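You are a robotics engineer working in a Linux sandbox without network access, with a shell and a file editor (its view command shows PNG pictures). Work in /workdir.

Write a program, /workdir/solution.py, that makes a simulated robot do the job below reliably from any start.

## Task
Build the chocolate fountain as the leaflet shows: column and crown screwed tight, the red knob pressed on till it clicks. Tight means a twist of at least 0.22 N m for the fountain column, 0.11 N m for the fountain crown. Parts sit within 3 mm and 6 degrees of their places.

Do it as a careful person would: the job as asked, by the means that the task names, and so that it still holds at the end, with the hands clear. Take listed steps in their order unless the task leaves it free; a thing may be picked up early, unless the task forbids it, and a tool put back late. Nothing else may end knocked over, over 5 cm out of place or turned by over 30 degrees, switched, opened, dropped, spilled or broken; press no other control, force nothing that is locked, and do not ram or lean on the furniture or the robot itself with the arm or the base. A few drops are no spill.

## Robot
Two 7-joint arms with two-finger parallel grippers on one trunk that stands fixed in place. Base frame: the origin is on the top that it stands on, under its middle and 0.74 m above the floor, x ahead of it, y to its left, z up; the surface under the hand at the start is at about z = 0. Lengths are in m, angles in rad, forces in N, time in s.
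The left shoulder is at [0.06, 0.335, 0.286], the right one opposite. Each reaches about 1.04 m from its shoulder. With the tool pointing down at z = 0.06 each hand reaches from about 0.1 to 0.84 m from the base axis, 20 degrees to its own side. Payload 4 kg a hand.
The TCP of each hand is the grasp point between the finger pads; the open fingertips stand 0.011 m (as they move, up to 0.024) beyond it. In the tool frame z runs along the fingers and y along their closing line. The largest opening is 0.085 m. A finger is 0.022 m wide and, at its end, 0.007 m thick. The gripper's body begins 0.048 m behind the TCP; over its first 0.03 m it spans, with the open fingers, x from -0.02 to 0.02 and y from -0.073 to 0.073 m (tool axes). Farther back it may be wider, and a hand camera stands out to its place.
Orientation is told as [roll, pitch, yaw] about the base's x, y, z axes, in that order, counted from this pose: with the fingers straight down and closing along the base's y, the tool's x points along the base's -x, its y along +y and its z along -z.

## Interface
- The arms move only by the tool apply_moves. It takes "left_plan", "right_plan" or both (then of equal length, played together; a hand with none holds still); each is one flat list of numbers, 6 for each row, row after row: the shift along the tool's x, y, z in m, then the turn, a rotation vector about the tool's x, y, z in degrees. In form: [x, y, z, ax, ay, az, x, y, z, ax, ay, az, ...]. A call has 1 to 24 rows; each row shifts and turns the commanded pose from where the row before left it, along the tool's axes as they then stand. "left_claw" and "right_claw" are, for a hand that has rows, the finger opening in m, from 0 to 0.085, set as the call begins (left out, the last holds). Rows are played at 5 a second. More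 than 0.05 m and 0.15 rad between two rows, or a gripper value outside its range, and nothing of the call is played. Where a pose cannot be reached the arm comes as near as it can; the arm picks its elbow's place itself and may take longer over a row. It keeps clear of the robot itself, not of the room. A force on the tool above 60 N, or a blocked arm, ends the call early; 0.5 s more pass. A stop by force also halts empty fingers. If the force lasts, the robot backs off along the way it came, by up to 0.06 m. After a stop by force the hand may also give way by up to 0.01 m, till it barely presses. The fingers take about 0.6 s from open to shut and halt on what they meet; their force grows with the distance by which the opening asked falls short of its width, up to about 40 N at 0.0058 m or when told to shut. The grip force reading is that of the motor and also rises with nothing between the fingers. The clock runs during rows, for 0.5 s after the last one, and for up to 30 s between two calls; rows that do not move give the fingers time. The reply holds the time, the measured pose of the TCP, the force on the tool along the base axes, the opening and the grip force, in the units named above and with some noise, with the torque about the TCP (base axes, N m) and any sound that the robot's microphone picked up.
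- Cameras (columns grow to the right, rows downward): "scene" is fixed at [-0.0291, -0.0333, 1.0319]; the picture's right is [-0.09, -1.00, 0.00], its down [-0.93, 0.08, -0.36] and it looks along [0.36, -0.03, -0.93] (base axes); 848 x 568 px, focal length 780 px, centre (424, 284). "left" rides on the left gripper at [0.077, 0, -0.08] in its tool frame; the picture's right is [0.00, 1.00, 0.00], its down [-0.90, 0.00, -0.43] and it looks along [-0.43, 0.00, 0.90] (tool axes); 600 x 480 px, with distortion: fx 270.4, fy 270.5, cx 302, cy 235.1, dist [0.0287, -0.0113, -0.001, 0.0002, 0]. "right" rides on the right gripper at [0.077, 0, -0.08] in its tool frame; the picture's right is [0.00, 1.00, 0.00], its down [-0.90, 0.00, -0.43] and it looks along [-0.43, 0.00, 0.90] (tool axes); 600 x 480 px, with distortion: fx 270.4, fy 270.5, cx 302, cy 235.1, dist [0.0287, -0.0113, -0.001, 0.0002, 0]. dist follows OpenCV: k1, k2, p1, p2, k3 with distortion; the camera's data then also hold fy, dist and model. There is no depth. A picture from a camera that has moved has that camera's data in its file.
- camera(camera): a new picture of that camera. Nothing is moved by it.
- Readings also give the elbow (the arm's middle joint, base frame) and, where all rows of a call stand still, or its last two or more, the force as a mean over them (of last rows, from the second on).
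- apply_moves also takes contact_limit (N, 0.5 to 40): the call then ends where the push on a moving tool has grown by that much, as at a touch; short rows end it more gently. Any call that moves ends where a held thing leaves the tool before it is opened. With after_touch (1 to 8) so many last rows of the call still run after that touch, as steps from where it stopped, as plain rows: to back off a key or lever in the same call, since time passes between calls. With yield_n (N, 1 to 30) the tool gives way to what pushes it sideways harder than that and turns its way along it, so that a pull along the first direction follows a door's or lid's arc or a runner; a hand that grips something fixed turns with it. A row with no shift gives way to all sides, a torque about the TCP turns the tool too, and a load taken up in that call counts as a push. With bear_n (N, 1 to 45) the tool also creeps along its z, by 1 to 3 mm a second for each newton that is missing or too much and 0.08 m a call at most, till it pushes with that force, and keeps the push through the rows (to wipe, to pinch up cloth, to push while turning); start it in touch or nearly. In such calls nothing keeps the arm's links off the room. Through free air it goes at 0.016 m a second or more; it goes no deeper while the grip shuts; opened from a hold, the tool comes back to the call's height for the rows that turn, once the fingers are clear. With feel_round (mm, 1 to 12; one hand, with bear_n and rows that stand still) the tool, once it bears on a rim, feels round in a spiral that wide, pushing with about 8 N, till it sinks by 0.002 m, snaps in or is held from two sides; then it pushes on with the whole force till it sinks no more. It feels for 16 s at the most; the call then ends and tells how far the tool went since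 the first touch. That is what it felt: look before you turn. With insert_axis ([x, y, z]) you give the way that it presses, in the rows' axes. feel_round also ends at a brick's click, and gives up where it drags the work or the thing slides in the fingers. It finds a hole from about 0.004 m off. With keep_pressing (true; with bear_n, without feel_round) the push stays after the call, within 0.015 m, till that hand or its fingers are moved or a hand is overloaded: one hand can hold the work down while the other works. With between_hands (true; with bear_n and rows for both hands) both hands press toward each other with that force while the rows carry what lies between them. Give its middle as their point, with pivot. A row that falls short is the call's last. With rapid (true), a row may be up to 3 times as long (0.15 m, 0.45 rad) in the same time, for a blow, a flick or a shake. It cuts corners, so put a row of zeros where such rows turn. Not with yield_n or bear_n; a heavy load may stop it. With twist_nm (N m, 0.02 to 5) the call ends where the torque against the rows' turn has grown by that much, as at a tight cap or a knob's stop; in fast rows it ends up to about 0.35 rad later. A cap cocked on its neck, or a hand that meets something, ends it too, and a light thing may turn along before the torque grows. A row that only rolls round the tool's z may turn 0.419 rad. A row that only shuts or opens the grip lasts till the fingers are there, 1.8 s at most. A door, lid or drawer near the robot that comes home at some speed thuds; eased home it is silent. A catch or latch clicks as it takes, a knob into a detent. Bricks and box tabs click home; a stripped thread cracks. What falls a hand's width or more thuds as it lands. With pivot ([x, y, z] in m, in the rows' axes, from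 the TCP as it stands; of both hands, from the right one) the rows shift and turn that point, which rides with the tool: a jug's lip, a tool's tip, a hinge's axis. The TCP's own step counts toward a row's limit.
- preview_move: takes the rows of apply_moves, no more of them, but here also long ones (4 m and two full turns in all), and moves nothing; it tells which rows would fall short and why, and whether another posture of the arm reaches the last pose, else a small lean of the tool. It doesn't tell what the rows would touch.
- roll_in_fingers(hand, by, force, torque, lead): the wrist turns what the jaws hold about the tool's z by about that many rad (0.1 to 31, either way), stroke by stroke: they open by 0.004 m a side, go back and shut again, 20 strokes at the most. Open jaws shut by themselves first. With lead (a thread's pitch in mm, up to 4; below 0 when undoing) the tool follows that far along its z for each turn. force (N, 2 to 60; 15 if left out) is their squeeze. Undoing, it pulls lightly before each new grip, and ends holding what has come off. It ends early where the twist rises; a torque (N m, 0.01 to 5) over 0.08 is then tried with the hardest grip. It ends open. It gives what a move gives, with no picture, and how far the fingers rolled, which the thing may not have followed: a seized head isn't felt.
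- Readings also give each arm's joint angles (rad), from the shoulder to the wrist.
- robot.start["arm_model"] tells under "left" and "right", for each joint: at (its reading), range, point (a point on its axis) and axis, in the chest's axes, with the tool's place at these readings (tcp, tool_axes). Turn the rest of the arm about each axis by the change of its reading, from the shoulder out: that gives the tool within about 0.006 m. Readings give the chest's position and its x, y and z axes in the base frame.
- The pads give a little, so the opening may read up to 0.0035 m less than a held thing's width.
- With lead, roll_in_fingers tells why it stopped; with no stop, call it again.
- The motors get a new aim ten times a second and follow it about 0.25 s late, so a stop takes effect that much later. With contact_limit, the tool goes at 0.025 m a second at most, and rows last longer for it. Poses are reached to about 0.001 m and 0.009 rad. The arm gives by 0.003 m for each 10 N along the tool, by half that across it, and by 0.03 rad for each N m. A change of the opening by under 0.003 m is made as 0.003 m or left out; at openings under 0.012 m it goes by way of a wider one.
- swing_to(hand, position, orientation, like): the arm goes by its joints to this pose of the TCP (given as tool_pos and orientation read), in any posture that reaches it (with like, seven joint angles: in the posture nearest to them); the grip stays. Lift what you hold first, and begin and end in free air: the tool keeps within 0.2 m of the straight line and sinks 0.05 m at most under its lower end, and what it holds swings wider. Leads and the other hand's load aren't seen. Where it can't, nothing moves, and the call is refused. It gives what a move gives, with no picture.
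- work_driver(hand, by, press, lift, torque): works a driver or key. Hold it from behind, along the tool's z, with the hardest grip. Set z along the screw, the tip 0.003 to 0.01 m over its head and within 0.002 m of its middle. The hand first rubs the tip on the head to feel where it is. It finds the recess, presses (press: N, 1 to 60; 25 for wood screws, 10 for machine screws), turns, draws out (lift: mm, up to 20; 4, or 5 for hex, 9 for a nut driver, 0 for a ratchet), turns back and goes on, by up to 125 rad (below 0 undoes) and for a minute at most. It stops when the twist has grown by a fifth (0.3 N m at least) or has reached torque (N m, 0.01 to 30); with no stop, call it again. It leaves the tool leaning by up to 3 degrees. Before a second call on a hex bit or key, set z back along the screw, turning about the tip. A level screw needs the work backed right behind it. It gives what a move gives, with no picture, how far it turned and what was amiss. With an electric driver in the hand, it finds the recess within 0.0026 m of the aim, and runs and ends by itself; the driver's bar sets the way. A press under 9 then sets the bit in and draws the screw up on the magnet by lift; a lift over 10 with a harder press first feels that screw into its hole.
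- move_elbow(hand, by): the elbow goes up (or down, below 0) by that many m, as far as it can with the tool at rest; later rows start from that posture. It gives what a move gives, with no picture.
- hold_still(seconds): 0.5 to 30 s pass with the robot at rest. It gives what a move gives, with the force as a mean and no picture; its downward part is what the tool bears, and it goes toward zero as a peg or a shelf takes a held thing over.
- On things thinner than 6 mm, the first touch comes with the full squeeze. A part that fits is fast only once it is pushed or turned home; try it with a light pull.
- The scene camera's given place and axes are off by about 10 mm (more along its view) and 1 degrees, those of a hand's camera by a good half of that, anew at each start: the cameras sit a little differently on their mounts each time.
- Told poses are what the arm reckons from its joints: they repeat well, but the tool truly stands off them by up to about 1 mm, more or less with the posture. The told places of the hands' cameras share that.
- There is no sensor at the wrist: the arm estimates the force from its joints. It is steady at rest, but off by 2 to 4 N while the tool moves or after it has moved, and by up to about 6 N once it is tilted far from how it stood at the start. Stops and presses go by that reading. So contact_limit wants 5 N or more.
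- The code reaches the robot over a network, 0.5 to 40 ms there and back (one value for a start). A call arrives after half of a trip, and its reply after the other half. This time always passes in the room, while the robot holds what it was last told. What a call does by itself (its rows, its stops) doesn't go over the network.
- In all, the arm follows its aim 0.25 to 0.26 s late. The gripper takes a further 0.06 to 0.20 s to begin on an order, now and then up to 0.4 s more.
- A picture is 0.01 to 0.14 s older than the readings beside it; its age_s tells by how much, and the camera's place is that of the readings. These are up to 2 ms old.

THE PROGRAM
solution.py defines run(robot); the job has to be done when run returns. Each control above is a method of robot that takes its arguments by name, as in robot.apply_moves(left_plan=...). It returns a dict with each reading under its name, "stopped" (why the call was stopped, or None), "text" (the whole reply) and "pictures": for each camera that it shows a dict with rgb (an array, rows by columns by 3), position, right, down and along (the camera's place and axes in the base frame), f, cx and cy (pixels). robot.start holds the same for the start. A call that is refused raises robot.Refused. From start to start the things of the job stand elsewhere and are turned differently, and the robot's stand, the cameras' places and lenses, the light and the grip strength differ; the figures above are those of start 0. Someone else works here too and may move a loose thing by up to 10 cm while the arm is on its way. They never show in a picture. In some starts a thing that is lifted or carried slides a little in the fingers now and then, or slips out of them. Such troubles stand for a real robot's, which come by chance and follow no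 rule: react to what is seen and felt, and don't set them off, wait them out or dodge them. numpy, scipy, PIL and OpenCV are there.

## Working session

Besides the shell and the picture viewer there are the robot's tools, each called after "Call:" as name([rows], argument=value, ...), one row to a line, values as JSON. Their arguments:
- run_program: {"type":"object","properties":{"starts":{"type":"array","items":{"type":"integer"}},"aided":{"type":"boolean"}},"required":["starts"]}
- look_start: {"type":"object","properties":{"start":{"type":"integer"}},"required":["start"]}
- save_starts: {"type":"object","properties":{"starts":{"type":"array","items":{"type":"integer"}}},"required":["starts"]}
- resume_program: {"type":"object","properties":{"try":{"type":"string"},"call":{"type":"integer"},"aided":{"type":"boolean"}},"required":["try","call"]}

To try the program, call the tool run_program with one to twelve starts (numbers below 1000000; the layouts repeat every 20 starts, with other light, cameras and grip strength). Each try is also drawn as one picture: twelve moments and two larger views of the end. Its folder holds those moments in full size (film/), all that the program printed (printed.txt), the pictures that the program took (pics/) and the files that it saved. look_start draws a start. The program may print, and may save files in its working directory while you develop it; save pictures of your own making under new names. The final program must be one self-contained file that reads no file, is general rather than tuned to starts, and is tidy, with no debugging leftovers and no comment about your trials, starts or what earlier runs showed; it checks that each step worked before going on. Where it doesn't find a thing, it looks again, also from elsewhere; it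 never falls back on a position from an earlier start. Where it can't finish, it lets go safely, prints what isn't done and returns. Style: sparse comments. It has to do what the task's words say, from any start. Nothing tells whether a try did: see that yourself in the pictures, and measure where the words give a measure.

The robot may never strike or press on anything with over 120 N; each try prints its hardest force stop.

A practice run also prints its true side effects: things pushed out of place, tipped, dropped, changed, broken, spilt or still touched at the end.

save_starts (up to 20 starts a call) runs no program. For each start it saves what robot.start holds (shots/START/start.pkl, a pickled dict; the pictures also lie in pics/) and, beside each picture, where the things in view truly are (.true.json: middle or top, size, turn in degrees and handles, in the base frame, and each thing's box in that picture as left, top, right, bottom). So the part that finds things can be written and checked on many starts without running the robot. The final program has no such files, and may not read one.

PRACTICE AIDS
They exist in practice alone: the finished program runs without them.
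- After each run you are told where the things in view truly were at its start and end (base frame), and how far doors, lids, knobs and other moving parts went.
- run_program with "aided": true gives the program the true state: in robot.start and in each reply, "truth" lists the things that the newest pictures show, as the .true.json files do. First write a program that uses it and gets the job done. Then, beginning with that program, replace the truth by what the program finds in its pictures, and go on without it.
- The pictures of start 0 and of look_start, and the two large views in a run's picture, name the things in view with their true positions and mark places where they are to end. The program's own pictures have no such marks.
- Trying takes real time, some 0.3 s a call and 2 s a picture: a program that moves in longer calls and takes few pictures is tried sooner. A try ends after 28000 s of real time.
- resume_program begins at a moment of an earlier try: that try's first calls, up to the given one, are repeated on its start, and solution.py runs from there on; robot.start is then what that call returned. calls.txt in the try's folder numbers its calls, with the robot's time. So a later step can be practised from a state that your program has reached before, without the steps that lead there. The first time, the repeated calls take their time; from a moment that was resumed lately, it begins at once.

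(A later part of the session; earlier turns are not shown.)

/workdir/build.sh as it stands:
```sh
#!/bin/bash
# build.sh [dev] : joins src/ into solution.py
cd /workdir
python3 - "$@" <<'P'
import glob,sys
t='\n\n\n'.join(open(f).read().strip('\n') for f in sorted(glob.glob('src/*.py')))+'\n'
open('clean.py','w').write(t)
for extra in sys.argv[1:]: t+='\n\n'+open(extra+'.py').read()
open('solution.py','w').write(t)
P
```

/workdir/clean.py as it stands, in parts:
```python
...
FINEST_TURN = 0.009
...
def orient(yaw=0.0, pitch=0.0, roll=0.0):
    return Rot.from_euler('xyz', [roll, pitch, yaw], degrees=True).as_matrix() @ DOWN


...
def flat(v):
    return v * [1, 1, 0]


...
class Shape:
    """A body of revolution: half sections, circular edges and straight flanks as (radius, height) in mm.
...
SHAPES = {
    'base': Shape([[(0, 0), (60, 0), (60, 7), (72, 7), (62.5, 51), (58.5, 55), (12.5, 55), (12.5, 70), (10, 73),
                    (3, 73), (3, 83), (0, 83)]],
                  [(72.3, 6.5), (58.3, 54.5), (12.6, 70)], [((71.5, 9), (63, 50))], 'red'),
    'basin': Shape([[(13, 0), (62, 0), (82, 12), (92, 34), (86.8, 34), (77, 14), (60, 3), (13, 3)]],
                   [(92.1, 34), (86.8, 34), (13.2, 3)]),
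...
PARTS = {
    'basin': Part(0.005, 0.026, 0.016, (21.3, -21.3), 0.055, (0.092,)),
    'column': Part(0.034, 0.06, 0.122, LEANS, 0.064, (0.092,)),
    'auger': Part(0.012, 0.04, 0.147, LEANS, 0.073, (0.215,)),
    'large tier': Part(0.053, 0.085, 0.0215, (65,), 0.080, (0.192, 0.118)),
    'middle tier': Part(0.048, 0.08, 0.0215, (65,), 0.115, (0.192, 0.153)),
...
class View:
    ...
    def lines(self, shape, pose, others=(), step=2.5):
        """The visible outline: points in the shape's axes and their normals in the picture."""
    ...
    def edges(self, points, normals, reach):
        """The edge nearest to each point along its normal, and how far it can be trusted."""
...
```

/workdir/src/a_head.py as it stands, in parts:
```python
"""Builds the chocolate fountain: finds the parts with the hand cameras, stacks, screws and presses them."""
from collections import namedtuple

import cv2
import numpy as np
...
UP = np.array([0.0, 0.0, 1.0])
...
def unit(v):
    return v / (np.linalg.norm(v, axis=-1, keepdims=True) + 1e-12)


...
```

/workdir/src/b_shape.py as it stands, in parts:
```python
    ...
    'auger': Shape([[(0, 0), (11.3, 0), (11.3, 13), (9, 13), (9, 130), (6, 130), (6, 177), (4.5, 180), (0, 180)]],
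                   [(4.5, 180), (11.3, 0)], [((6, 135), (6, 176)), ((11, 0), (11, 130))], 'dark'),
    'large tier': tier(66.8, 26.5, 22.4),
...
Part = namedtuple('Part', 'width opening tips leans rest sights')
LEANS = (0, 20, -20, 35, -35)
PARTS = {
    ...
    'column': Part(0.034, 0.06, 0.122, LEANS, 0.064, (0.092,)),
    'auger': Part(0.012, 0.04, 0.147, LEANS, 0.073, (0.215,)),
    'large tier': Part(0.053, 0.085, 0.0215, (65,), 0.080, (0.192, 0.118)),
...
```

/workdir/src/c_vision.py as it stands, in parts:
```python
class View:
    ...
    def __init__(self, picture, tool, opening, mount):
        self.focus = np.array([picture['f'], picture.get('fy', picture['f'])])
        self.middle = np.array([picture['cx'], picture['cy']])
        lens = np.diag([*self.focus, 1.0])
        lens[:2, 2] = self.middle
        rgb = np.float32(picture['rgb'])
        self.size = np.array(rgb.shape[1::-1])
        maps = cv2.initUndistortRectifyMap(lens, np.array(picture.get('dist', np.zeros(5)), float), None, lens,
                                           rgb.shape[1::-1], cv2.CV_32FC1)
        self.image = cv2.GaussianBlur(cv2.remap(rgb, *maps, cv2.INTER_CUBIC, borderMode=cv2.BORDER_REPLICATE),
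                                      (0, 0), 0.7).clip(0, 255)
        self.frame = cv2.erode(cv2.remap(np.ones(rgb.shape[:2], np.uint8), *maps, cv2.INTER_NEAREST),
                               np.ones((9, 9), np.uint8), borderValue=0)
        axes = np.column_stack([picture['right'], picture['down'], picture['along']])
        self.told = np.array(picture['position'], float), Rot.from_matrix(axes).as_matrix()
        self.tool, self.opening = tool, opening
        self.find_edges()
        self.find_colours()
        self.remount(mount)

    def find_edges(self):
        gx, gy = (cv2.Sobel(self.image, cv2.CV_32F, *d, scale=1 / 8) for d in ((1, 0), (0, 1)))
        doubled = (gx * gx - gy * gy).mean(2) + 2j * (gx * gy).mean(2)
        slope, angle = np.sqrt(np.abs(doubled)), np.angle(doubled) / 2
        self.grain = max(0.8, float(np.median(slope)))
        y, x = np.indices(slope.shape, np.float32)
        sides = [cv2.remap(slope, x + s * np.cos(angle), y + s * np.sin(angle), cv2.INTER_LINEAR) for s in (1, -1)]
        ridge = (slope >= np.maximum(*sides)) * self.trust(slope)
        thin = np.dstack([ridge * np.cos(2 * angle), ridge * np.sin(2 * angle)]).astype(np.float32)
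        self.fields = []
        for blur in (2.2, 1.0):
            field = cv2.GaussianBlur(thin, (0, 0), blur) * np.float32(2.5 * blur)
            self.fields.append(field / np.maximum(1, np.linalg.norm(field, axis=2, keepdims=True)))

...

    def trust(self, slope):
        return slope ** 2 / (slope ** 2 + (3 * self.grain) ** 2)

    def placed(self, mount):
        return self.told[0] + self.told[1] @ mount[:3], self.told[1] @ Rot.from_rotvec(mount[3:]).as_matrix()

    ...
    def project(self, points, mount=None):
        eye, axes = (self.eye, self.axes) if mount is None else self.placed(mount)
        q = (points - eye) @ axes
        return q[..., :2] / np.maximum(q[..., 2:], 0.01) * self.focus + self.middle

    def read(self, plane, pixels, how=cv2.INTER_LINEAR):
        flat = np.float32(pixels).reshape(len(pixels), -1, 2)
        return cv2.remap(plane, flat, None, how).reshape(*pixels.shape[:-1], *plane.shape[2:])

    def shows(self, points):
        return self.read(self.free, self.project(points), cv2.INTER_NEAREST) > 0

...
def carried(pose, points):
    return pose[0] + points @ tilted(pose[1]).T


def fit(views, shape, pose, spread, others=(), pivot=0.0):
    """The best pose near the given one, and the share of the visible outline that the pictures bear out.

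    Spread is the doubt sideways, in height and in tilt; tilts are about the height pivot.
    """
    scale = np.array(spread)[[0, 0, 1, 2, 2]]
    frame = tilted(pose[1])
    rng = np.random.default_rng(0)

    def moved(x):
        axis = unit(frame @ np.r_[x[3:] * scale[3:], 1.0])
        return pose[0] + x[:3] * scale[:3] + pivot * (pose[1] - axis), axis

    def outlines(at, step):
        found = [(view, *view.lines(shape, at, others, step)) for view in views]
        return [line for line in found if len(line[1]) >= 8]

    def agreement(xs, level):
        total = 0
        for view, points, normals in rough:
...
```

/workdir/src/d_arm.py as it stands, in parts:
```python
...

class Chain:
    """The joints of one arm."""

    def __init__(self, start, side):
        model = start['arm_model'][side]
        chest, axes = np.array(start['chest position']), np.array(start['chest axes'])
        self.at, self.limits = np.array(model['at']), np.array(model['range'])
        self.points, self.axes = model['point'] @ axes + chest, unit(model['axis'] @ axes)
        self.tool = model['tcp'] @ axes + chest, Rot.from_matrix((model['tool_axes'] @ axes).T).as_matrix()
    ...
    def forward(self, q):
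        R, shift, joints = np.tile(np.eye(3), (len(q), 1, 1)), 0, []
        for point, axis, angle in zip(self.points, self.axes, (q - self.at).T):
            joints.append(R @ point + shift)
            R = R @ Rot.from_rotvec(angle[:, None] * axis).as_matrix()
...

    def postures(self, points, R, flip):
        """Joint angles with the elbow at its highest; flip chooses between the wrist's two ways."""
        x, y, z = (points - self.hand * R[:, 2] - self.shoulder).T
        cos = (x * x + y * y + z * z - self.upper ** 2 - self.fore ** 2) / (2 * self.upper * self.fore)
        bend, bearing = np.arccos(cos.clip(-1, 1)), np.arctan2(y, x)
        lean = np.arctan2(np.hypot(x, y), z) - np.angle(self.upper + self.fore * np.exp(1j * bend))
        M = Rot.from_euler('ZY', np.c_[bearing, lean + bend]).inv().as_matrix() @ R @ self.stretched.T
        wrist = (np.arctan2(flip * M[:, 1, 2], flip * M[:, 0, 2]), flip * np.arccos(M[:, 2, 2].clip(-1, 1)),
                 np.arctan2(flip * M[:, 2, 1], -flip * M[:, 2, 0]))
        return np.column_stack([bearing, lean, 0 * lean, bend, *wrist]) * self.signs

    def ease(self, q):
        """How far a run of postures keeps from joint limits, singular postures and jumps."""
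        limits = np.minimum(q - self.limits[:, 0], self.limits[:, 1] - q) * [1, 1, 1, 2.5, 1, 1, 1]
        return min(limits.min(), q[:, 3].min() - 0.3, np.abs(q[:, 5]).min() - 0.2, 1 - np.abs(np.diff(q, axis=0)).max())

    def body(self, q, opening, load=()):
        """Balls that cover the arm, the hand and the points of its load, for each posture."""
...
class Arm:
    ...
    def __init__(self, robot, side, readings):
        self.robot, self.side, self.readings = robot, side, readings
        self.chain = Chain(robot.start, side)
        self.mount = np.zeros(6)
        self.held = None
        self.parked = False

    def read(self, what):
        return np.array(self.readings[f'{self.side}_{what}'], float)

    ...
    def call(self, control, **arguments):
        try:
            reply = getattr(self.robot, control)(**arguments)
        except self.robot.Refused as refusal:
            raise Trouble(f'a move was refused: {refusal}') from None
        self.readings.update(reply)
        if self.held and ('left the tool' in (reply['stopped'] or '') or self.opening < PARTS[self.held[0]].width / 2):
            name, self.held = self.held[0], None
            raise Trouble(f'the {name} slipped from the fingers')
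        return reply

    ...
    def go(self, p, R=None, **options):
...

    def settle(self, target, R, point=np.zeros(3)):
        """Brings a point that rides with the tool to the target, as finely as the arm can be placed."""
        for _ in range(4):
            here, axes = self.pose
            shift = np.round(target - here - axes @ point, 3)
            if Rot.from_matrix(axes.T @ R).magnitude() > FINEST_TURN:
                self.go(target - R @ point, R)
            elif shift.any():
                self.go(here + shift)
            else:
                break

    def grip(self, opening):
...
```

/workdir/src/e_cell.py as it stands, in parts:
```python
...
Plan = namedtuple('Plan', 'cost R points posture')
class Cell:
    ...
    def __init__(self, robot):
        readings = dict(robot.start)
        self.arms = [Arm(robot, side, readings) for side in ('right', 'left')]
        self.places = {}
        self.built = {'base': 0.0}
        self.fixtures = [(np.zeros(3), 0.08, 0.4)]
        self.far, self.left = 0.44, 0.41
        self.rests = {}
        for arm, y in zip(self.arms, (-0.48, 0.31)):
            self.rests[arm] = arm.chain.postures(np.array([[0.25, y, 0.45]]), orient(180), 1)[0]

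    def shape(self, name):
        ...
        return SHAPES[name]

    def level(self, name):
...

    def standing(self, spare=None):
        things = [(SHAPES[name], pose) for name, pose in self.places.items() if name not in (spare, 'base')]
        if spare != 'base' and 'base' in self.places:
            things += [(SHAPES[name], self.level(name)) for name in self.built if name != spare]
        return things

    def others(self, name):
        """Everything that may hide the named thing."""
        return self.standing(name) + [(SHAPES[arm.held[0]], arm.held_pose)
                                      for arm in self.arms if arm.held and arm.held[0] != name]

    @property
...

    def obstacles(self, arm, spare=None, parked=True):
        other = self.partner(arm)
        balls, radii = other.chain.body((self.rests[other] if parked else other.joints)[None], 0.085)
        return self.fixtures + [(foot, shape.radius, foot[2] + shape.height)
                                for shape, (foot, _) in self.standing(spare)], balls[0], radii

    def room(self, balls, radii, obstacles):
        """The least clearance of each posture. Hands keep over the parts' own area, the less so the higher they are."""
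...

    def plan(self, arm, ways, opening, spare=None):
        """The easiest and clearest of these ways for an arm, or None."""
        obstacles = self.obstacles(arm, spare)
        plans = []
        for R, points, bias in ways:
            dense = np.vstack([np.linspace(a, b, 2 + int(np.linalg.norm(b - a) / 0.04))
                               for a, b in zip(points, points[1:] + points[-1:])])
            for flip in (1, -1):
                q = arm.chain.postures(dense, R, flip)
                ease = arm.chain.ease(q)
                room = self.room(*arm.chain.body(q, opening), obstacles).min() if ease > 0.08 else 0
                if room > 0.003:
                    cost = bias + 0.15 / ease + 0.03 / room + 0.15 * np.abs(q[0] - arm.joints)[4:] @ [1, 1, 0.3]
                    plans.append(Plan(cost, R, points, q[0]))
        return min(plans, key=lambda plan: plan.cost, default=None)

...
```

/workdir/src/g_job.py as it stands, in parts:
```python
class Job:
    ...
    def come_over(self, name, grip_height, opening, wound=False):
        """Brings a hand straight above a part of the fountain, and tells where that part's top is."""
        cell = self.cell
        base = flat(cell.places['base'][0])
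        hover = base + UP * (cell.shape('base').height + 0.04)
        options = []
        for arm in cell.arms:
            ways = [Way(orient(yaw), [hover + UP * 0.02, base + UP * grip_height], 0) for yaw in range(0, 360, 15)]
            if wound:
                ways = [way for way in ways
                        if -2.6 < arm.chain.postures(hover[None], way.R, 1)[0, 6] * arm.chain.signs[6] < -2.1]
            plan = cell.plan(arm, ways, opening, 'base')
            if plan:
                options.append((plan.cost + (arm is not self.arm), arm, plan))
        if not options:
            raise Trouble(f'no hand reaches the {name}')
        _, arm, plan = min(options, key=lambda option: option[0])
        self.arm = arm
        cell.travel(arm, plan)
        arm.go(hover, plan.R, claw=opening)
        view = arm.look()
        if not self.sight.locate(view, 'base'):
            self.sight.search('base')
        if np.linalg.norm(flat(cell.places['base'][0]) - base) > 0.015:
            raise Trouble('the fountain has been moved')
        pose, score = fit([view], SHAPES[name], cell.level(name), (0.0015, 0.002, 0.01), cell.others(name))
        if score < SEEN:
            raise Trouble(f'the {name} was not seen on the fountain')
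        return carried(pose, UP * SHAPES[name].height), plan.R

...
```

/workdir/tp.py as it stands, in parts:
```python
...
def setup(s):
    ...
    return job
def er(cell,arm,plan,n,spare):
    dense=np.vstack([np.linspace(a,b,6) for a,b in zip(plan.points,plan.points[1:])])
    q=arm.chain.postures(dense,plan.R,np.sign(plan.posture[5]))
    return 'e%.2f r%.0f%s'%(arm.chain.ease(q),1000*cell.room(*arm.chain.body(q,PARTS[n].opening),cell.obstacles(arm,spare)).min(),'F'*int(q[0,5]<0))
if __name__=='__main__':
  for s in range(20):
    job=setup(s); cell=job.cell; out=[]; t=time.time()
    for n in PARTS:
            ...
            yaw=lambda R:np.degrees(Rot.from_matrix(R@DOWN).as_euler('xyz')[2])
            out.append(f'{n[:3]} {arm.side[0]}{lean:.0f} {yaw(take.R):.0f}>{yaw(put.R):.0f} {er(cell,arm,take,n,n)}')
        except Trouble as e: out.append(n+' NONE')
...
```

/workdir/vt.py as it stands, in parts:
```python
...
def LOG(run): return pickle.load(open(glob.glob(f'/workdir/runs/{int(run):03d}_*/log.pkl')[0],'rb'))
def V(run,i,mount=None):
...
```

View /workdir/v/a.png

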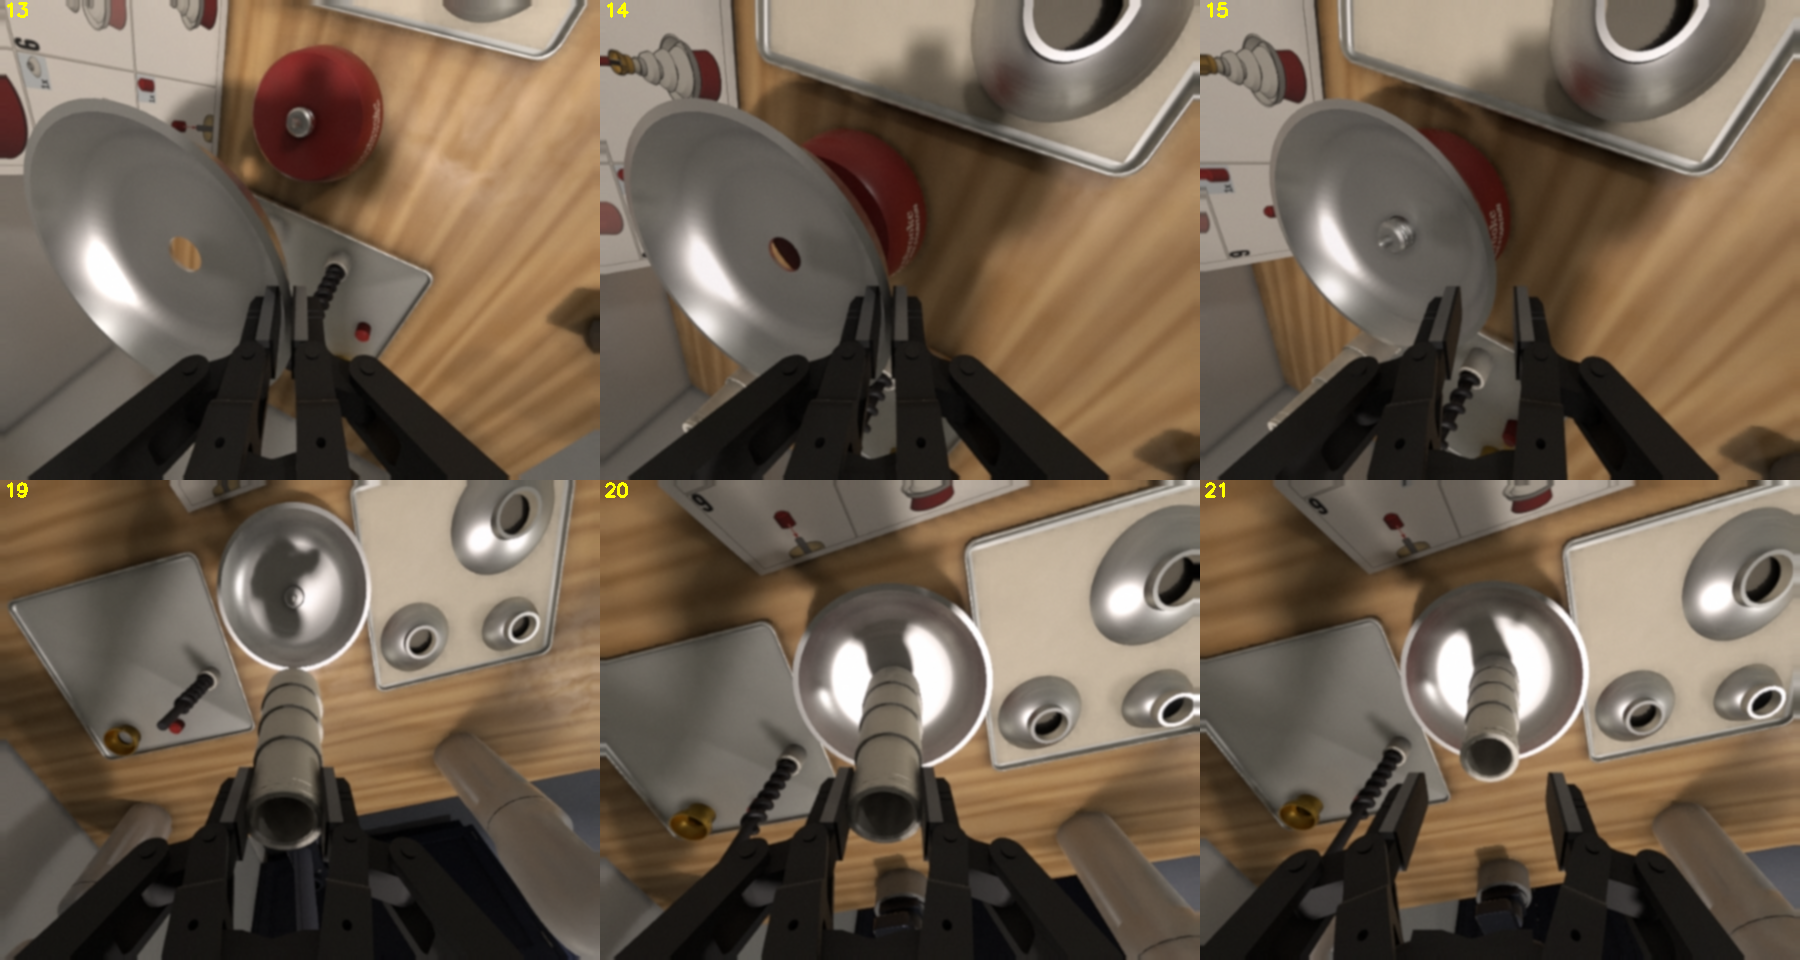

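```bash
cd /workdir && python3 - <<'E'
import re
p='src/c_vision.py'; t=open(p).read()
t=t.replace("""        self.tool, self.opening = tool, opening
        self.find_edges()
""","""        self.tool, self.opening = tool, opening
        self.grain = None
        self.find_edges()
""")
t=t.replace("        self.grain = max(0.8, float(np.median(slope)))\n","        self.grain = self.grain or max(0.8, float(np.median(slope)))\n")
t=t.replace("""    def trust(self, slope):""","""    def silhouette(self, points):
        \"\"\"This view without the shading of the dark thing that covers these points.\"\"\"
        seen = points[self.shows(points)]
        if len(seen) < 5:
            return self
        view = copy(self)
        view.image = np.maximum(self.image, np.float32(np.percentile(self.read(self.image, self.project(seen)), 75)))
        view.find_edges()
        return view

    def trust(self, slope):""")
open(p,'w').write(t)
p='src/a_head.py'; t=open(p).read()
t=t.replace("from collections import namedtuple\n","from collections import namedtuple\nfrom copy import copy\n")
open(p,'w').write(t)
E
cat > a3.py <<'E'
from vt import *
L=LOG(17); S=SHAPES['auger']
SLEEVE=Shape([[(0,0),(14.3,0),(14.3,29),(0,29)]],[])
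rng=np.random.default_rng(1)
for i in (23,24,25,26,27,28,30,32,33):
    v=V(17,i); t=v.truth['fountain auger']; foot=np.array(t['centre'])-UP*0.09+[-0.0008,-0.0008,-0.0005]
    pts=carried((foot,UP),S.inside); print(i,'tilt',t['tilt'],np.percentile(v.read(v.image,v.project(pts[v.shows(pts)])),[25,50,75,90]), np.median(v.image))
    for mode in (0,1):
        w=v.silhouette(pts) if mode else v; out=[]
        for k in range(4):
            if i<25:
                st=foot+rng.normal(size=3)*[.0015,.0015,0]; pose,sc=fit([w],S,(st,UP),(0.003,0.0005,0.002),[(SLEEVE,(st,UP))],0)
            else:
                ax=unit(np.r_[rng.normal(size=2)*0.015,1]); st=foot+UP*0.17-ax*0.17
                pose,sc=fit([w],S,(st,ax),(0.001,0.002,0.02),(),0.17)
            out.append('%s %.2f'%(((pose[0]-foot)*1000).round(1),sc))
        print('   ',mode,' | '.join(out))
E
python3 a3.py
```

```text
23 tilt 0 [16.2063 19.0182 23.2475 32.9576] 104.97081
    0 [-1.2 -3.1 -1.9] 0.72 | [-1.3 -3.  -1.8] 0.73 | [-1.3 -3.1 -1.9] 0.73 | [-1.2 -3.1 -1.9] 0.72
    1 [-1.3 -3.  -1.8] 0.73 | [-1.2 -2.9 -1.8] 0.72 | [-1.3 -3.1 -1.9] 0.74 | [-1.2 -3.  -1.7] 0.74
24 tilt 0 [13.5834 17.5593 21.4647 28.9875] 102.178894
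    0 [-1.6 -4.5 -1.2] 0.71 | [-1.3 -4.1 -1.1] 0.77 | [-1.3 -4.1 -1.1] 0.77 | [-1.3 -4.1 -1.1] 0.77
    1 [-1.3 -4.1 -1.1] 0.77 | [-1.4 -4.1 -1.1] 0.77 | [-1.3 -4.  -1. ] 0.77 | [-1.3 -4.1 -1.1] 0.77
25 tilt 0 [12.8277 17.8703 22.1359 26.4633] 101.246735
    0 [-0.9 -0.3 -0.5] 0.64 | [-0.9 -0.3 -0.7] 0.64 | [-0.9 -0.3 -0.6] 0.64 | [-0.9 -0.2 -0.6] 0.64
    1 [-0.9 -0.3 -0.5] 0.64 | [-0.9 -0.3 -0.6] 0.64 | [-0.9 -0.3 -0.6] 0.64 | [-0.9 -0.4 -0.8] 0.64
26 tilt 1 [ 9.9744 15.9788 22.4119 30.6645] 101.14592
    0 [0.8 0.8 0.1] 0.63 | [ 0.8  0.7 -0. ] 0.64 | [0.8 0.8 0.1] 0.64 | [ 0.8  0.7 -0. ] 0.63
    1 [0.8 0.9 0.3] 0.65 | [0.8 0.8 0.3] 0.64 | [0.8 0.9 0.3] 0.65 | [0.8 0.9 0.3] 0.65
27 tilt 1 [11.9686 17.378  22.9913 29.5433] 107.93286
    0 [-0.1 -3.8 -0.1] 0.61 | [ 0.1  1.8 -0.9] 0.58 | [-0.  -3.8 -0.1] 0.62 | [ 0.1 -2.  -0.4] 0.58
    1 [-0.  -3.5 -0.3] 0.58 | [-0.1  1.6 -1. ] 0.58 | [ 0.   1.6 -1.5] 0.58 | [ 0.   1.6 -1.5] 0.58
28 tilt 1 [12.548  18.5835 25.2504 32.9804] 111.545334
    0 [ 0.5  0.5 -0.2] 0.69 | [ 0.5  0.5 -0.2] 0.69 | [ 0.5  0.6 -0.1] 0.68 | [ 0.5  0.6 -0.1] 0.68
    1 [ 0.4  0.4 -0.8] 0.69 | [ 0.5  0.4 -0.8] 0.70 | [ 0.4  0.4 -0.8] 0.69 | [ 0.5  0.3 -0.8] 0.69
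30 tilt 2 [11.1091 17.2132 22.2101 31.5094] 104.66969
    0 [-1.1 -2.7  0.3] 0.62 | [-0.7  2.1 -0.4] 0.67 | [-0.7  2.  -0.5] 0.67 | [-0.7  2.1 -0.4] 0.67
    1 [-0.7  1.9 -0.8] 0.68 | [-0.7  1.9 -0.8] 0.69 | [-0.7  1.9 -0.9] 0.69 | [-0.7  2.  -0.9] 0.68
32 tilt 2 [11.1003 17.4672 24.6207 36.5226] 108.16437
    0 [ 1.5  2.7 -0. ] 0.60 | [ 1.1 -2.2  0.7] 0.59 | [ 1.1 -2.2  0.7] 0.59 | [ 1.5  2.7 -0. ] 0.61
    1 [ 1.2  1.2 -0.3] 0.58 | [ 1.5  1.8 -2.3] 0.56 | [ 1.  -1.4  0.3] 0.57 | [ 1.4  2.7 -0.4] 0.61
33 tilt 1 [11.0982 18.5682 25.065  36.9103] 111.50992
    0 [ 0.1  1.8 -0.3] 0.60 | [ 0.1  1.9 -0.1] 0.60 | [ 0.1  1.9 -0.2] 0.60 | [ 0.1  1.9 -0.1] 0.60
    1 [ 0.1  1.8 -0.5] 0.61 | [ 0.1 -2.6  0.8] 0.55 | [ 0.   1.8 -0.5] 0.60 | [ 0.   1.8 -0.6] 0.60
```

```bash
cd /workdir && cat > a4.py <<'E'
from vt import *
L=LOG(17); S=SHAPES['auger']
SLEEVE=Shape([[(0,0),(14.3,0),(14.3,29),(0,29)]],[])
for i in (1,5,6,8,16,17,20,21,22,23,24,25,34,61,65,66):
    v=V(17,i,LOG(17)['looks'][-1]['mount'] if LOG(17)['looks'][i]['side']=='left' else None); t=v.truth.get('fountain auger')
    if not t: continue
    foot=np.array(t['centre'])-UP*0.09+[-0.0005,-0.0007,-0.0003]
    oth=[(SLEEVE,(foot,UP))] if i<25 else ([(SHAPES['column'],(foot-UP*0.015,UP))] if i>33 else [])
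    p,n=v.lines(S,(foot,UP),oth,1.5)
    if len(p)<8: continue
    W=carried((foot,UP),p); f,w=v.edges(W,n,2.5)
    # radial offsets
    J=((v.project(W+1e-3*unit(flat(p)))-v.project(W))*n).sum(1); d=((f-v.project(W))*n).sum(1)
    out=[]
    for name,m in (('top',p[:,2]>0.179),('shaft',(p[:,2]>0.134)&(p[:,2]<0.179)),('flight',(p[:,2]>0.001)&(p[:,2]<0.134))):
        if m.sum()>5:
            A=np.c_[J[m],n[m]]*w[m,None]; x=least_squares(lambda x:np.r_[A@x-d[m]*w[m],0.05*x[1:]],np.zeros(3),loss='soft_l1',f_scale=0.3).x
            out.append('%s n%d dr %.2f shift %s'%(name,m.sum(),x[0],x[1:].round(1)))
    print(i,'d %.2f'%np.linalg.norm(v.eye-foot-UP*.18),out)
E
python3 a4.py
```

```text
1 d 0.15 ['top n21 dr -0.18 shift [-0.5  1.2]', 'shaft n20 dr -0.11 shift [-2.4 -0.4]', 'flight n34 dr -0.09 shift [-3.6  1.1]']
5 d 0.24 ['top n15 dr 0.23 shift [0.7 0.1]', 'shaft n22 dr -0.40 shift [1.  0.2]', 'flight n40 dr -0.82 shift [ 3.8 -4.6]']
6 d 0.25 ['top n16 dr 0.65 shift [-0.6 -0.5]', 'shaft n34 dr -0.35 shift [-0.4  0.2]', 'flight n50 dr -0.68 shift [-0.6 -0.5]']
8 d 0.24 ['top n15 dr 0.21 shift [-0.4 -0.4]', 'shaft n20 dr -0.34 shift [-0.4 -1.1]', 'flight n38 dr -0.60 shift [-0.9 -2. ]']
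16 d 0.22 ['shaft n14 dr -1.73 shift [1.4 0.4]', 'flight n31 dr -0.67 shift [-0.3 -0.1]']
17 d 0.20 ['flight n24 dr 0.42 shift [-1.3 -0.4]']
20 d 0.30 ['flight n31 dr -0.79 shift [ 0.3 -1. ]']
21 d 0.30 ['flight n38 dr -0.81 shift [-0.9  0.5]']
22 d 0.21 ['shaft n8 dr -1.81 shift [-0.9  2.6]', 'flight n43 dr -0.71 shift [6.7 2.8]']
23 d 0.17 ['top n22 dr 0.27 shift [0.6 0.2]', 'shaft n44 dr -0.29 shift [0.1 0.6]', 'flight n50 dr -0.81 shift [-0.1 -8.3]']
24 d 0.13 ['top n28 dr 0.07 shift [0.9 0.8]', 'shaft n60 dr -0.27 shift [0.7 0.1]', 'flight n50 dr -0.60 shift [ 0.1 -3.8]']
25 d 0.12 ['top n20 dr 0.10 shift [-0.5  0.1]', 'shaft n6 dr -0.25 shift [-0.6 -0. ]', 'flight n60 dr -0.48 shift [-0.9 -1.6]']
34 d 0.16 ['top n22 dr 0.06 shift [-0.1  0. ]', 'shaft n48 dr -0.35 shift [ 0.  -0.6]']
61 d 0.16 ['top n21 dr 0.28 shift [-0.7 -0.3]', 'shaft n28 dr -0.35 shift [ 0.2 -3.1]']
65 d 0.12 ['top n24 dr 0.43 shift [-0.6  0.4]', 'shaft n22 dr -0.11 shift [-0.8 -2.7]']
66 d 0.15 ['top n23 dr 1.38 shift [-0.5  3.8]', 'shaft n42 dr -0.15 shift [-0.2 -0.2]']
```

```bash
cd /workdir && cp -r src src_017 && python3 - <<'E'
def sub(p,a,b):
    t=open(p).read(); assert t.count(a)==1,(p,a,t.count(a)); open(p,'w').write(t.replace(a,b))
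p='src/b_shape.py'
sub(p,"[(4.5, 180), (11.3, 0)], [((6, 135), (6, 176)), ((11, 0), (11, 130))], 'dark'),","[(4.6, 180), (11.3, 0)], [((5.7, 135), (5.7, 176)), ((10.4, 0), (10.4, 130))], 'dark'),")
sub(p,"""}



# Width""","""}
HOLDER = Shape([[(0, 0), (14.3, 0), (14.3, 27), (0, 27)]], [])

# Width""")
sub(p,"LEANS = (0, 20, -20, 35, -35)","LEANS = (0, -20, -35, 20)")
sub(p,"'auger': Part(0.012, 0.04, 0.147, LEANS, 0.073, (0.215,)),","'auger': Part(0.012, 0.04, 0.147, LEANS[:3], 0.073, ()),")
p='src/c_vision.py'
sub(p,"""    rng = np.random.default_rng(0)

    def moved(x):""","""    rng = np.random.default_rng(0)
    if shape.colour == 'dark':
        views = [view.silhouette(carried(pose, shape.inside)) for view in views]

    def moved(x):""")
p='src/d_arm.py'
sub(p,"""        for _ in range(4):
            here, axes = self.pose
            shift = np.round(target - here - axes @ point, 3)
            if Rot.from_matrix(axes.T @ R).magnitude() > FINEST_TURN:
                self.go(target - R @ point, R)
            elif shift.any():
                self.go(here + shift)
            else:
                break
""","""        for _ in range(4):
            here, axes = self.pose
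            shift = target - here - axes @ point
            if Rot.from_matrix(axes.T @ R).magnitude() > FINEST_TURN:
                self.go(target - R @ point, R)
            elif np.linalg.norm(shift * [1, 1, 0.5]) > slack:
                self.go(here + shift)
            else:
                break
""")
sub(p,"def settle(self, target, R, point=np.zeros(3)):","def settle(self, target, R, point=np.zeros(3), slack=0.0008):")
sub(p,"Brings a point that rides with the tool to the target, as finely as the arm can be placed.","Brings a point that rides with the tool to the target.")
sub(p,"""        self.parked = False

""","""        self.parked = False
        self.clicked = False

""")
sub(p,"""        self.readings.update(reply)
""","""        self.readings.update(reply)
        self.clicked |= any('heard' in line and ('snap' in line or 'click' in line) for line in reply['text'].split('\\n'))
""")
p='src/e_cell.py'
sub(p,"""    def standing(self, spare=None):
        things = [(SHAPES[name], pose) for name, pose in self.places.items() if name not in (spare, 'base')]
        if spare != 'base' and 'base' in self.places:
            things += [(SHAPES[name], self.level(name)) for name in self.built if name != spare]
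        return things
""","""    def standing(self, *spare):
        things = [(SHAPES[name], pose) for name, pose in self.places.items() if name not in (*spare, 'base')]
        if 'base' not in spare and 'base' in self.places:
            things += [(SHAPES[name], self.level(name)) for name in self.built if name not in spare]
        return things
""")
sub(p,"""        return self.standing(name) + [(SHAPES[arm.held[0]], arm.held_pose)
                                      for arm in self.arms if arm.held and arm.held[0] != name]
""","""        things = self.standing(name)
        things += [(SHAPES[arm.held[0]], arm.held_pose) for arm in self.arms if arm.held and arm.held[0] != name]
        if name == 'auger' and name in self.places:
            things.append((HOLDER, self.places[name]))
        return things
""")
sub(p,"def obstacles(self, arm, spare=None, parked=True):","def obstacles(self, arm, spare=(), parked=True):")
sub(p,"for shape, (foot, _) in self.standing(spare)], balls[0], radii","for shape, (foot, _) in self.standing(*spare)], balls[0], radii")
sub(p,"def plan(self, arm, ways, opening, spare=None):","def plan(self, arm, ways, opening, *spare):")
sub(p,"""                    cost = bias + 0.15 / ease + 0.03 / room + 0.15 * np.abs(q[0] - arm.joints)[4:] @ [1, 1, 0.3]
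                    plans.append(Plan(cost, R, points, q[0]))""","""                    detour = 0.15 * np.abs(q[0] - arm.joints)[4:] @ [1, 1, 0.3] + 5 * (flip < 0)
                    plans.append(Plan(bias + 0.15 / ease + 0.03 / room + detour, R, points, q[0]))""")
E
./build.sh && sed -i 's/cell.obstacles(arm,spare)/cell.obstacles(arm,(spare,))/' tp.py && python3 tp.py
```

```text
0 bas l-21 -45>105 e0.57 r47 | col l0 135>105 e0.52 r55 | aug r0 -165>-105 e0.33 r94 | lar r65 -90>-75 e0.12 r38 | mid r65 -60>-75 e0.14 r19F | sma l65 90>75 e0.11 r27 | cro l-20 120>15 e0.37 r55 | kno l-20 165>0 e0.47 r50 1.5
1 bas l-21 -45>120 e0.56 r47 | col l0 -165>105 e0.55 r75 | aug l0 165>135 e0.44 r82 | lar l65 60>60 e0.59 r31 | mid r65 -60>-75 e0.22 r19F | sma r65 -120>-75 e0.31 r231F | cro l-20 120>-120 e0.27 r57 | kno l-20 165>-120 e0.45 r49 1.6
2 bas l-21 -45>150 e0.56 r47 | col l0 180>105 e0.58 r73 | aug l0 150>135 e0.45 r79 | lar l65 75>60 e0.44 r38 | mid r65 -45>-60 e0.19 r20F | sma l65 45>60 e0.66 r37 | cro l-20 -150>-120 e0.24 r48 | kno l-20 165>-120 e0.34 r49 1.4
3 bas l-21 -45>135 e0.54 r47 | col l0 165>90 e0.57 r75 | aug l0 165>135 e0.44 r106 | lar l65 60>60 e0.58 r31 | mid r65 -45>-75 e0.25 r25F | sma l65 30>75 e0.41 r38 | cro l-20 -135>-120 e0.26 r54 | kno l-20 165>-105 e0.21 r49 1.2
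4 bas l-21 -45>150 e0.53 r47 | col l0 165>105 e0.53 r75 | aug l0 150>120 e0.44 r78 | lar l65 60>60 e0.51 r41 | mid l65 30>60 e0.35 r17 | sma r65 -135>-75 e0.32 r229F | cro l-20 120>-120 e0.33 r57 | kno l-20 165>-120 e0.47 r49 1.5
5 bas l-21 -45>105 e0.56 r47 | col l0 -165>135 e0.50 r72 | aug r0 -150>-105 e0.33 r92 | lar r65 60>-75 e0.11 r39 | mid l65 90>75 e0.29 r33F | sma r65 -150>-90 e0.39 r227F | cro l-20 120>0 e0.40 r57 | kno l-20 165>0 e0.46 r49 1.5
6 bas l-21 -45>-120 e0.53 r47 | col l0 165>105 e0.58 r75 | aug l0 150>120 e0.44 r85 | lar r65 -75>-60 e0.11 r47 | mid r65 -60>-60 e0.33 r20F | sma l65 45>60 e0.60 r72 | cro l-20 -135>-165 e0.32 r54 | kno l-20 165>-120 e0.28 r49 1.4
7 bas l-21 -45>-90 e0.56 r47 | col l0 165>90 e0.58 r75 | aug l0 150>105 e0.45 r97 | lar l65 75>60 e0.46 r40 | mid r65 -60>-60 e0.27 r19F | sma l65 45>60 e0.66 r31 | cro l-20 -150>-120 e0.22 r43 | kno l-20 165>-120 e0.34 r49 1.5
8 bas l-21 -45>-90 e0.63 r47 | col l0 -165>120 e0.57 r69 | aug l0 165>120 e0.45 r85 | lar l65 75>60 e0.60 r25 | mid r65 -60>-60 e0.16 r19F | sma r65 -150>-75 e0.29 r220F | cro l-35 -150>-135 e0.38 r47 | kno l-20 135>-135 e0.42 r47 1.5
9 bas l-21 -45>120 e0.53 r47 | col l0 -165>90 e0.54 r72 | aug l0 165>135 e0.44 r90 | lar r65 -90>-75 e0.12 r35 | mid l65 105>75 e0.24 r33F | sma r65 -135>-75 e0.36 r226F | cro l-20 120>-120 e0.30 r58 | kno l-20 165>-105 e0.47 r48 1.5
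10 bas l-21 -60>105 e0.50 r32 | col l0 -135>-150 e0.48 r52 | aug r0 -75>-105 e0.39 r87 | lar r65 75>-75 e0.18 r37 | mid r65 -120>-75 e0.31 r13F | sma r65 -150>-90 e0.44 r229F | cro r-35 135>105 e0.61 r38 | kno r0 -15>-120 e0.46 r54 1.6
11 bas l-21 -45>135 e0.56 r47 | col l0 -150>90 e0.58 r64 | aug l0 165>135 e0.45 r87 | lar r65 -75>-75 e0.10 r52 | mid r65 -60>-75 e0.28 r19F | sma l65 45>75 e0.68 r15 | cro l-20 -150>-120 e0.22 r44 | kno l-20 165>-105 e0.34 r49 1.4
12 bas l-21 -45>135 e0.56 r48 | col l0 165>90 e0.58 r75 | aug l0 165>135 e0.45 r101 | lar l65 60>60 e0.73 r28 | mid r65 -45>-75 e0.18 r26F | sma l65 30>75 e0.37 r10 | cro l-20 -150>-120 e0.22 r44 | kno l-20 165>-105 e0.34 r49 1.4
13 bas l-21 -45>-120 e0.56 r47 | col l0 165>90 e0.59 r75 | aug l0 150>105 e0.44 r83 | lar l65 60>60 e0.73 r34 | mid r65 -45>-60 e0.17 r26F | sma l65 45>60 e0.67 r51 | cro l-35 -150>-120 e0.33 r45 | kno l-20 165>-120 e0.32 r49 2.5
14 bas l-21 -45>120 e0.58 r47 | col l0 135>90 e0.58 r53 | aug l0 180>135 e0.45 r104 | lar r65 -90>-75 e0.13 r30 | mid r65 90>-75 e0.23 r69F | sma r65 -135>-75 e0.32 r234F | cro l-20 -165>-105 e0.28 r37 | kno l-20 165>15 e0.37 r51 1.8
15 bas l-21 -45>135 e0.53 r47 | col l0 -165>90 e0.58 r74 | aug l0 165>135 e0.44 r93 | lar l65 60>60 e0.62 r18 | mid r65 -45>-75 e0.24 r22F | sma l65 30>75 e0.34 r37 | cro l-20 -135>-120 e0.32 r55 | kno l-20 165>-105 e0.28 r49 1.9
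16 bas l-21 -45>120 e0.53 r47 | col l0 165>90 e0.53 r72 | aug l0 165>135 e0.44 r93 | lar r65 60>-75 e0.10 r39 | mid r65 -75>-75 e0.26 r20F | sma r65 -120>-75 e0.30 r234F | cro l-20 120>-120 e0.33 r57 | kno l-20 165>0 e0.47 r49 2.2
17 bas l-21 -45>120 e0.53 r47 | col l0 165>120 e0.53 r75 | aug l0 150>135 e0.44 r91 | lar l65 60>60 e0.55 r40 | mid r65 -60>-75 e0.20 r19F | sma r65 -135>-75 e0.33 r225F | cro l-20 120>-120 e0.33 r57 | kno l-20 165>-120 e0.47 r49 2.5
18 bas l-21 -45>120 e0.53 r47 | col l0 -150>90 e0.53 r54 | aug l0 180>135 e0.44 r73 | lar r65 -90>-75 e0.14 r39 | mid r65 -60>-75 e0.16 r19F | sma l65 90>75 e0.09 r25 | cro l-20 120>15 e0.33 r57 | kno l-20 165>15 e0.47 r49 2.6
19 bas l-21 -45>120 e0.53 r47 | col l0 -165>105 e0.53 r75 | aug l0 165>135 e0.44 r80 | lar l65 75>60 e0.69 r19 | mid r65 -60>-75 e0.17 r19F | sma r65 -120>-75 e0.34 r233F | cro l-20 120>-120 e0.33 r56 | kno l-20 165>-105 e0.47 r49 1.4
dict_values([array([-0.669, -0.16 ,  0.   ,  1.545, -0.   ,  1.757,  0.669]), array([ 0.105, -0.278, -0.   ,  1.628,  0.   ,  1.792, -0.106])])
```

```bash
cd /workdir && python3 - <<'E'
def sub(p,a,b):
    t=open(p).read(); assert t.count(a)==1,(p,a,t.count(a)); open(p,'w').write(t.replace(a,b))
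p='src/d_arm.py'
t=open(p).read()
a=t.index("    def postures("); b=t.index("    def ease(")
t=t[:a]+'''    def postures(self, points, R, swivel=0.0):
        """Joint angles with the elbow swung out by this angle from its highest place."""
        reach = points - self.hand * R[:, 2] - self.shoulder
        x, y, z = reach.T
        cos = (x * x + y * y + z * z - self.upper ** 2 - self.fore ** 2) / (2 * self.upper * self.fore)
        bend = np.arccos(cos.clip(-1, 1))
        lean = np.arctan2(np.hypot(x, y), z) - np.angle(self.upper + self.fore * np.exp(1j * bend))
        upper = Rot.from_rotvec(swivel * unit(reach)) * Rot.from_euler('ZY', np.c_[np.arctan2(y, x), lean])
        wrist = (upper * Rot.from_euler('Y', bend[:, None])).inv().as_matrix() @ R @ self.stretched.T
        return np.c_[ball_joint(upper.as_matrix(), np.sign(lean)), bend, ball_joint(wrist, 1)] * self.signs

'''+t[b:]
t=t.replace('''class Chain:''','''def ball_joint(M, sign):
    """The angles about z, y and z that make up these turns."""
    return np.c_[np.arctan2(sign * M[:, 1, 2], sign * M[:, 0, 2]), sign * np.arccos(M[:, 2, 2].clip(-1, 1)),
                 np.arctan2(sign * M[:, 2, 1], -sign * M[:, 2, 0])]


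class Chain:''')
open(p,'w').write(t)
p='src/e_cell.py'
sub(p,"orient(180), 1)[0]","orient(180))[0]")
sub(p,"""            for flip in (1, -1):
                q = arm.chain.postures(dense, R, flip)""","""            for swivel in (0.0, -0.3, 0.3, -0.6, 0.6):
                q = arm.chain.postures(dense, R, swivel)""")
sub(p," + 5 * (flip < 0)"," + abs(swivel)")
sub('src/g_job.py',"way.R, 1)[0, 6]","way.R)[0, 6]")
t=open('tp.py').read()
a=t.index("def er("); b=t.index("if __name__")
t=t[:a]+'''def er(cell,arm,plan,n,spare):
    dense=np.vstack([np.linspace(a,b,6) for a,b in zip(plan.points,plan.points[1:])])
    sw=min((0,-.3,.3,-.6,.6),key=lambda s:np.abs(arm.chain.postures(dense[:1],plan.R,s)-plan.posture).max())
    q=arm.chain.postures(dense,plan.R,sw)
    assert np.abs(arm.chain.forward(q)[1]-dense).max()<0.01
    return 'e%.2f r%.0f%s'%(arm.chain.ease(q),1000*cell.room(*arm.chain.body(q,PARTS[n].opening),cell.obstacles(arm,(spare,))).min(),' S%.1f'%sw if sw else '')
'''+t[b:]
t=t.replace("{er(cell,arm,take,n,n)}')","{er(cell,arm,take,n,n)}'+(' / '+er(cell,arm,put,n,'base') if 'tier' in n else ''))")
open('tp.py','w').write(t)
E
./build.sh && python3 tp.py | cut -d'|' -f3-9
```

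```text
Traceback (most recent call last):
  File "/workdir/tp.py", line 33, in <module>
    out.append(f'{n[:3]} {arm.side[0]}{lean:.0f} {yaw(take.R):.0f}>{yaw(put.R):.0f} {er(cell,arm,take,n,n)}'+(' / '+er(cell,arm,put,n,'base') if 'tier' in n else ''))
                                                                                     ~~^^^^^^^^^^^^^^^^^^^
  File "/workdir/tp.py", line 23, in er
    assert np.abs(arm.chain.forward(q)[1]-dense).max()<0.01
           ^^^^^^^^^^^^^^^^^^^^^^^^^^^^^^^^^^^^^^^^^^^^^^^^
AssertionError
```

```bash
cd /workdir && cat > a2.py <<'E'
from tp import *
job=setup(0)
for A in job.cell.arms:
  for sw in (0,.3,-.6):
    P=np.array([[0.4,-0.1,0.2],[0.3,0.2,0.05],[0.3,-0.4,0.3]]); R=orient(-60,30)
    q=A.chain.postures(P,R,sw); j,t,RR=A.chain.forward(q)
    print(A.side,sw,(1000*(t-P)).round(0).tolist(),Rot.from_matrix(RR@R.T).magnitude())
E
python3 a2.py
```

```text
right 0 [[-0.0, 2.0, 0.0], [-1.0, 1.0, 0.0], [1.0, 1.0, 0.0]] [0.001 0.001 0.001]
right 0.3 [[-6.0, 0.0, 4.0], [-3.0, -1.0, 4.0], [-6.0, 8.0, 3.0]] [0.001 0.001 0.001]
right -0.6 [[10.0, 4.0, -7.0], [3.0, 5.0, -7.0], [14.0, -4.0, -6.0]] [0.001 0.001 0.001]
left 0 [[-1.0, -1.0, 0.0], [-1.0, -1.0, 0.0], [-76.0, 204.0, -67.0]] [0.001 0.001 0.001]
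left 0.3 [[0.0, -2.0, -4.0], [2.0, -3.0, -4.0], [-75.0, 203.0, -70.0]] [0.001 0.001 0.001]
left -0.6 [[-1.0, 3.0, 7.0], [-5.0, 4.0, 7.0], [-75.0, 207.0, -60.0]] [0.001 0.001 0.001]
```

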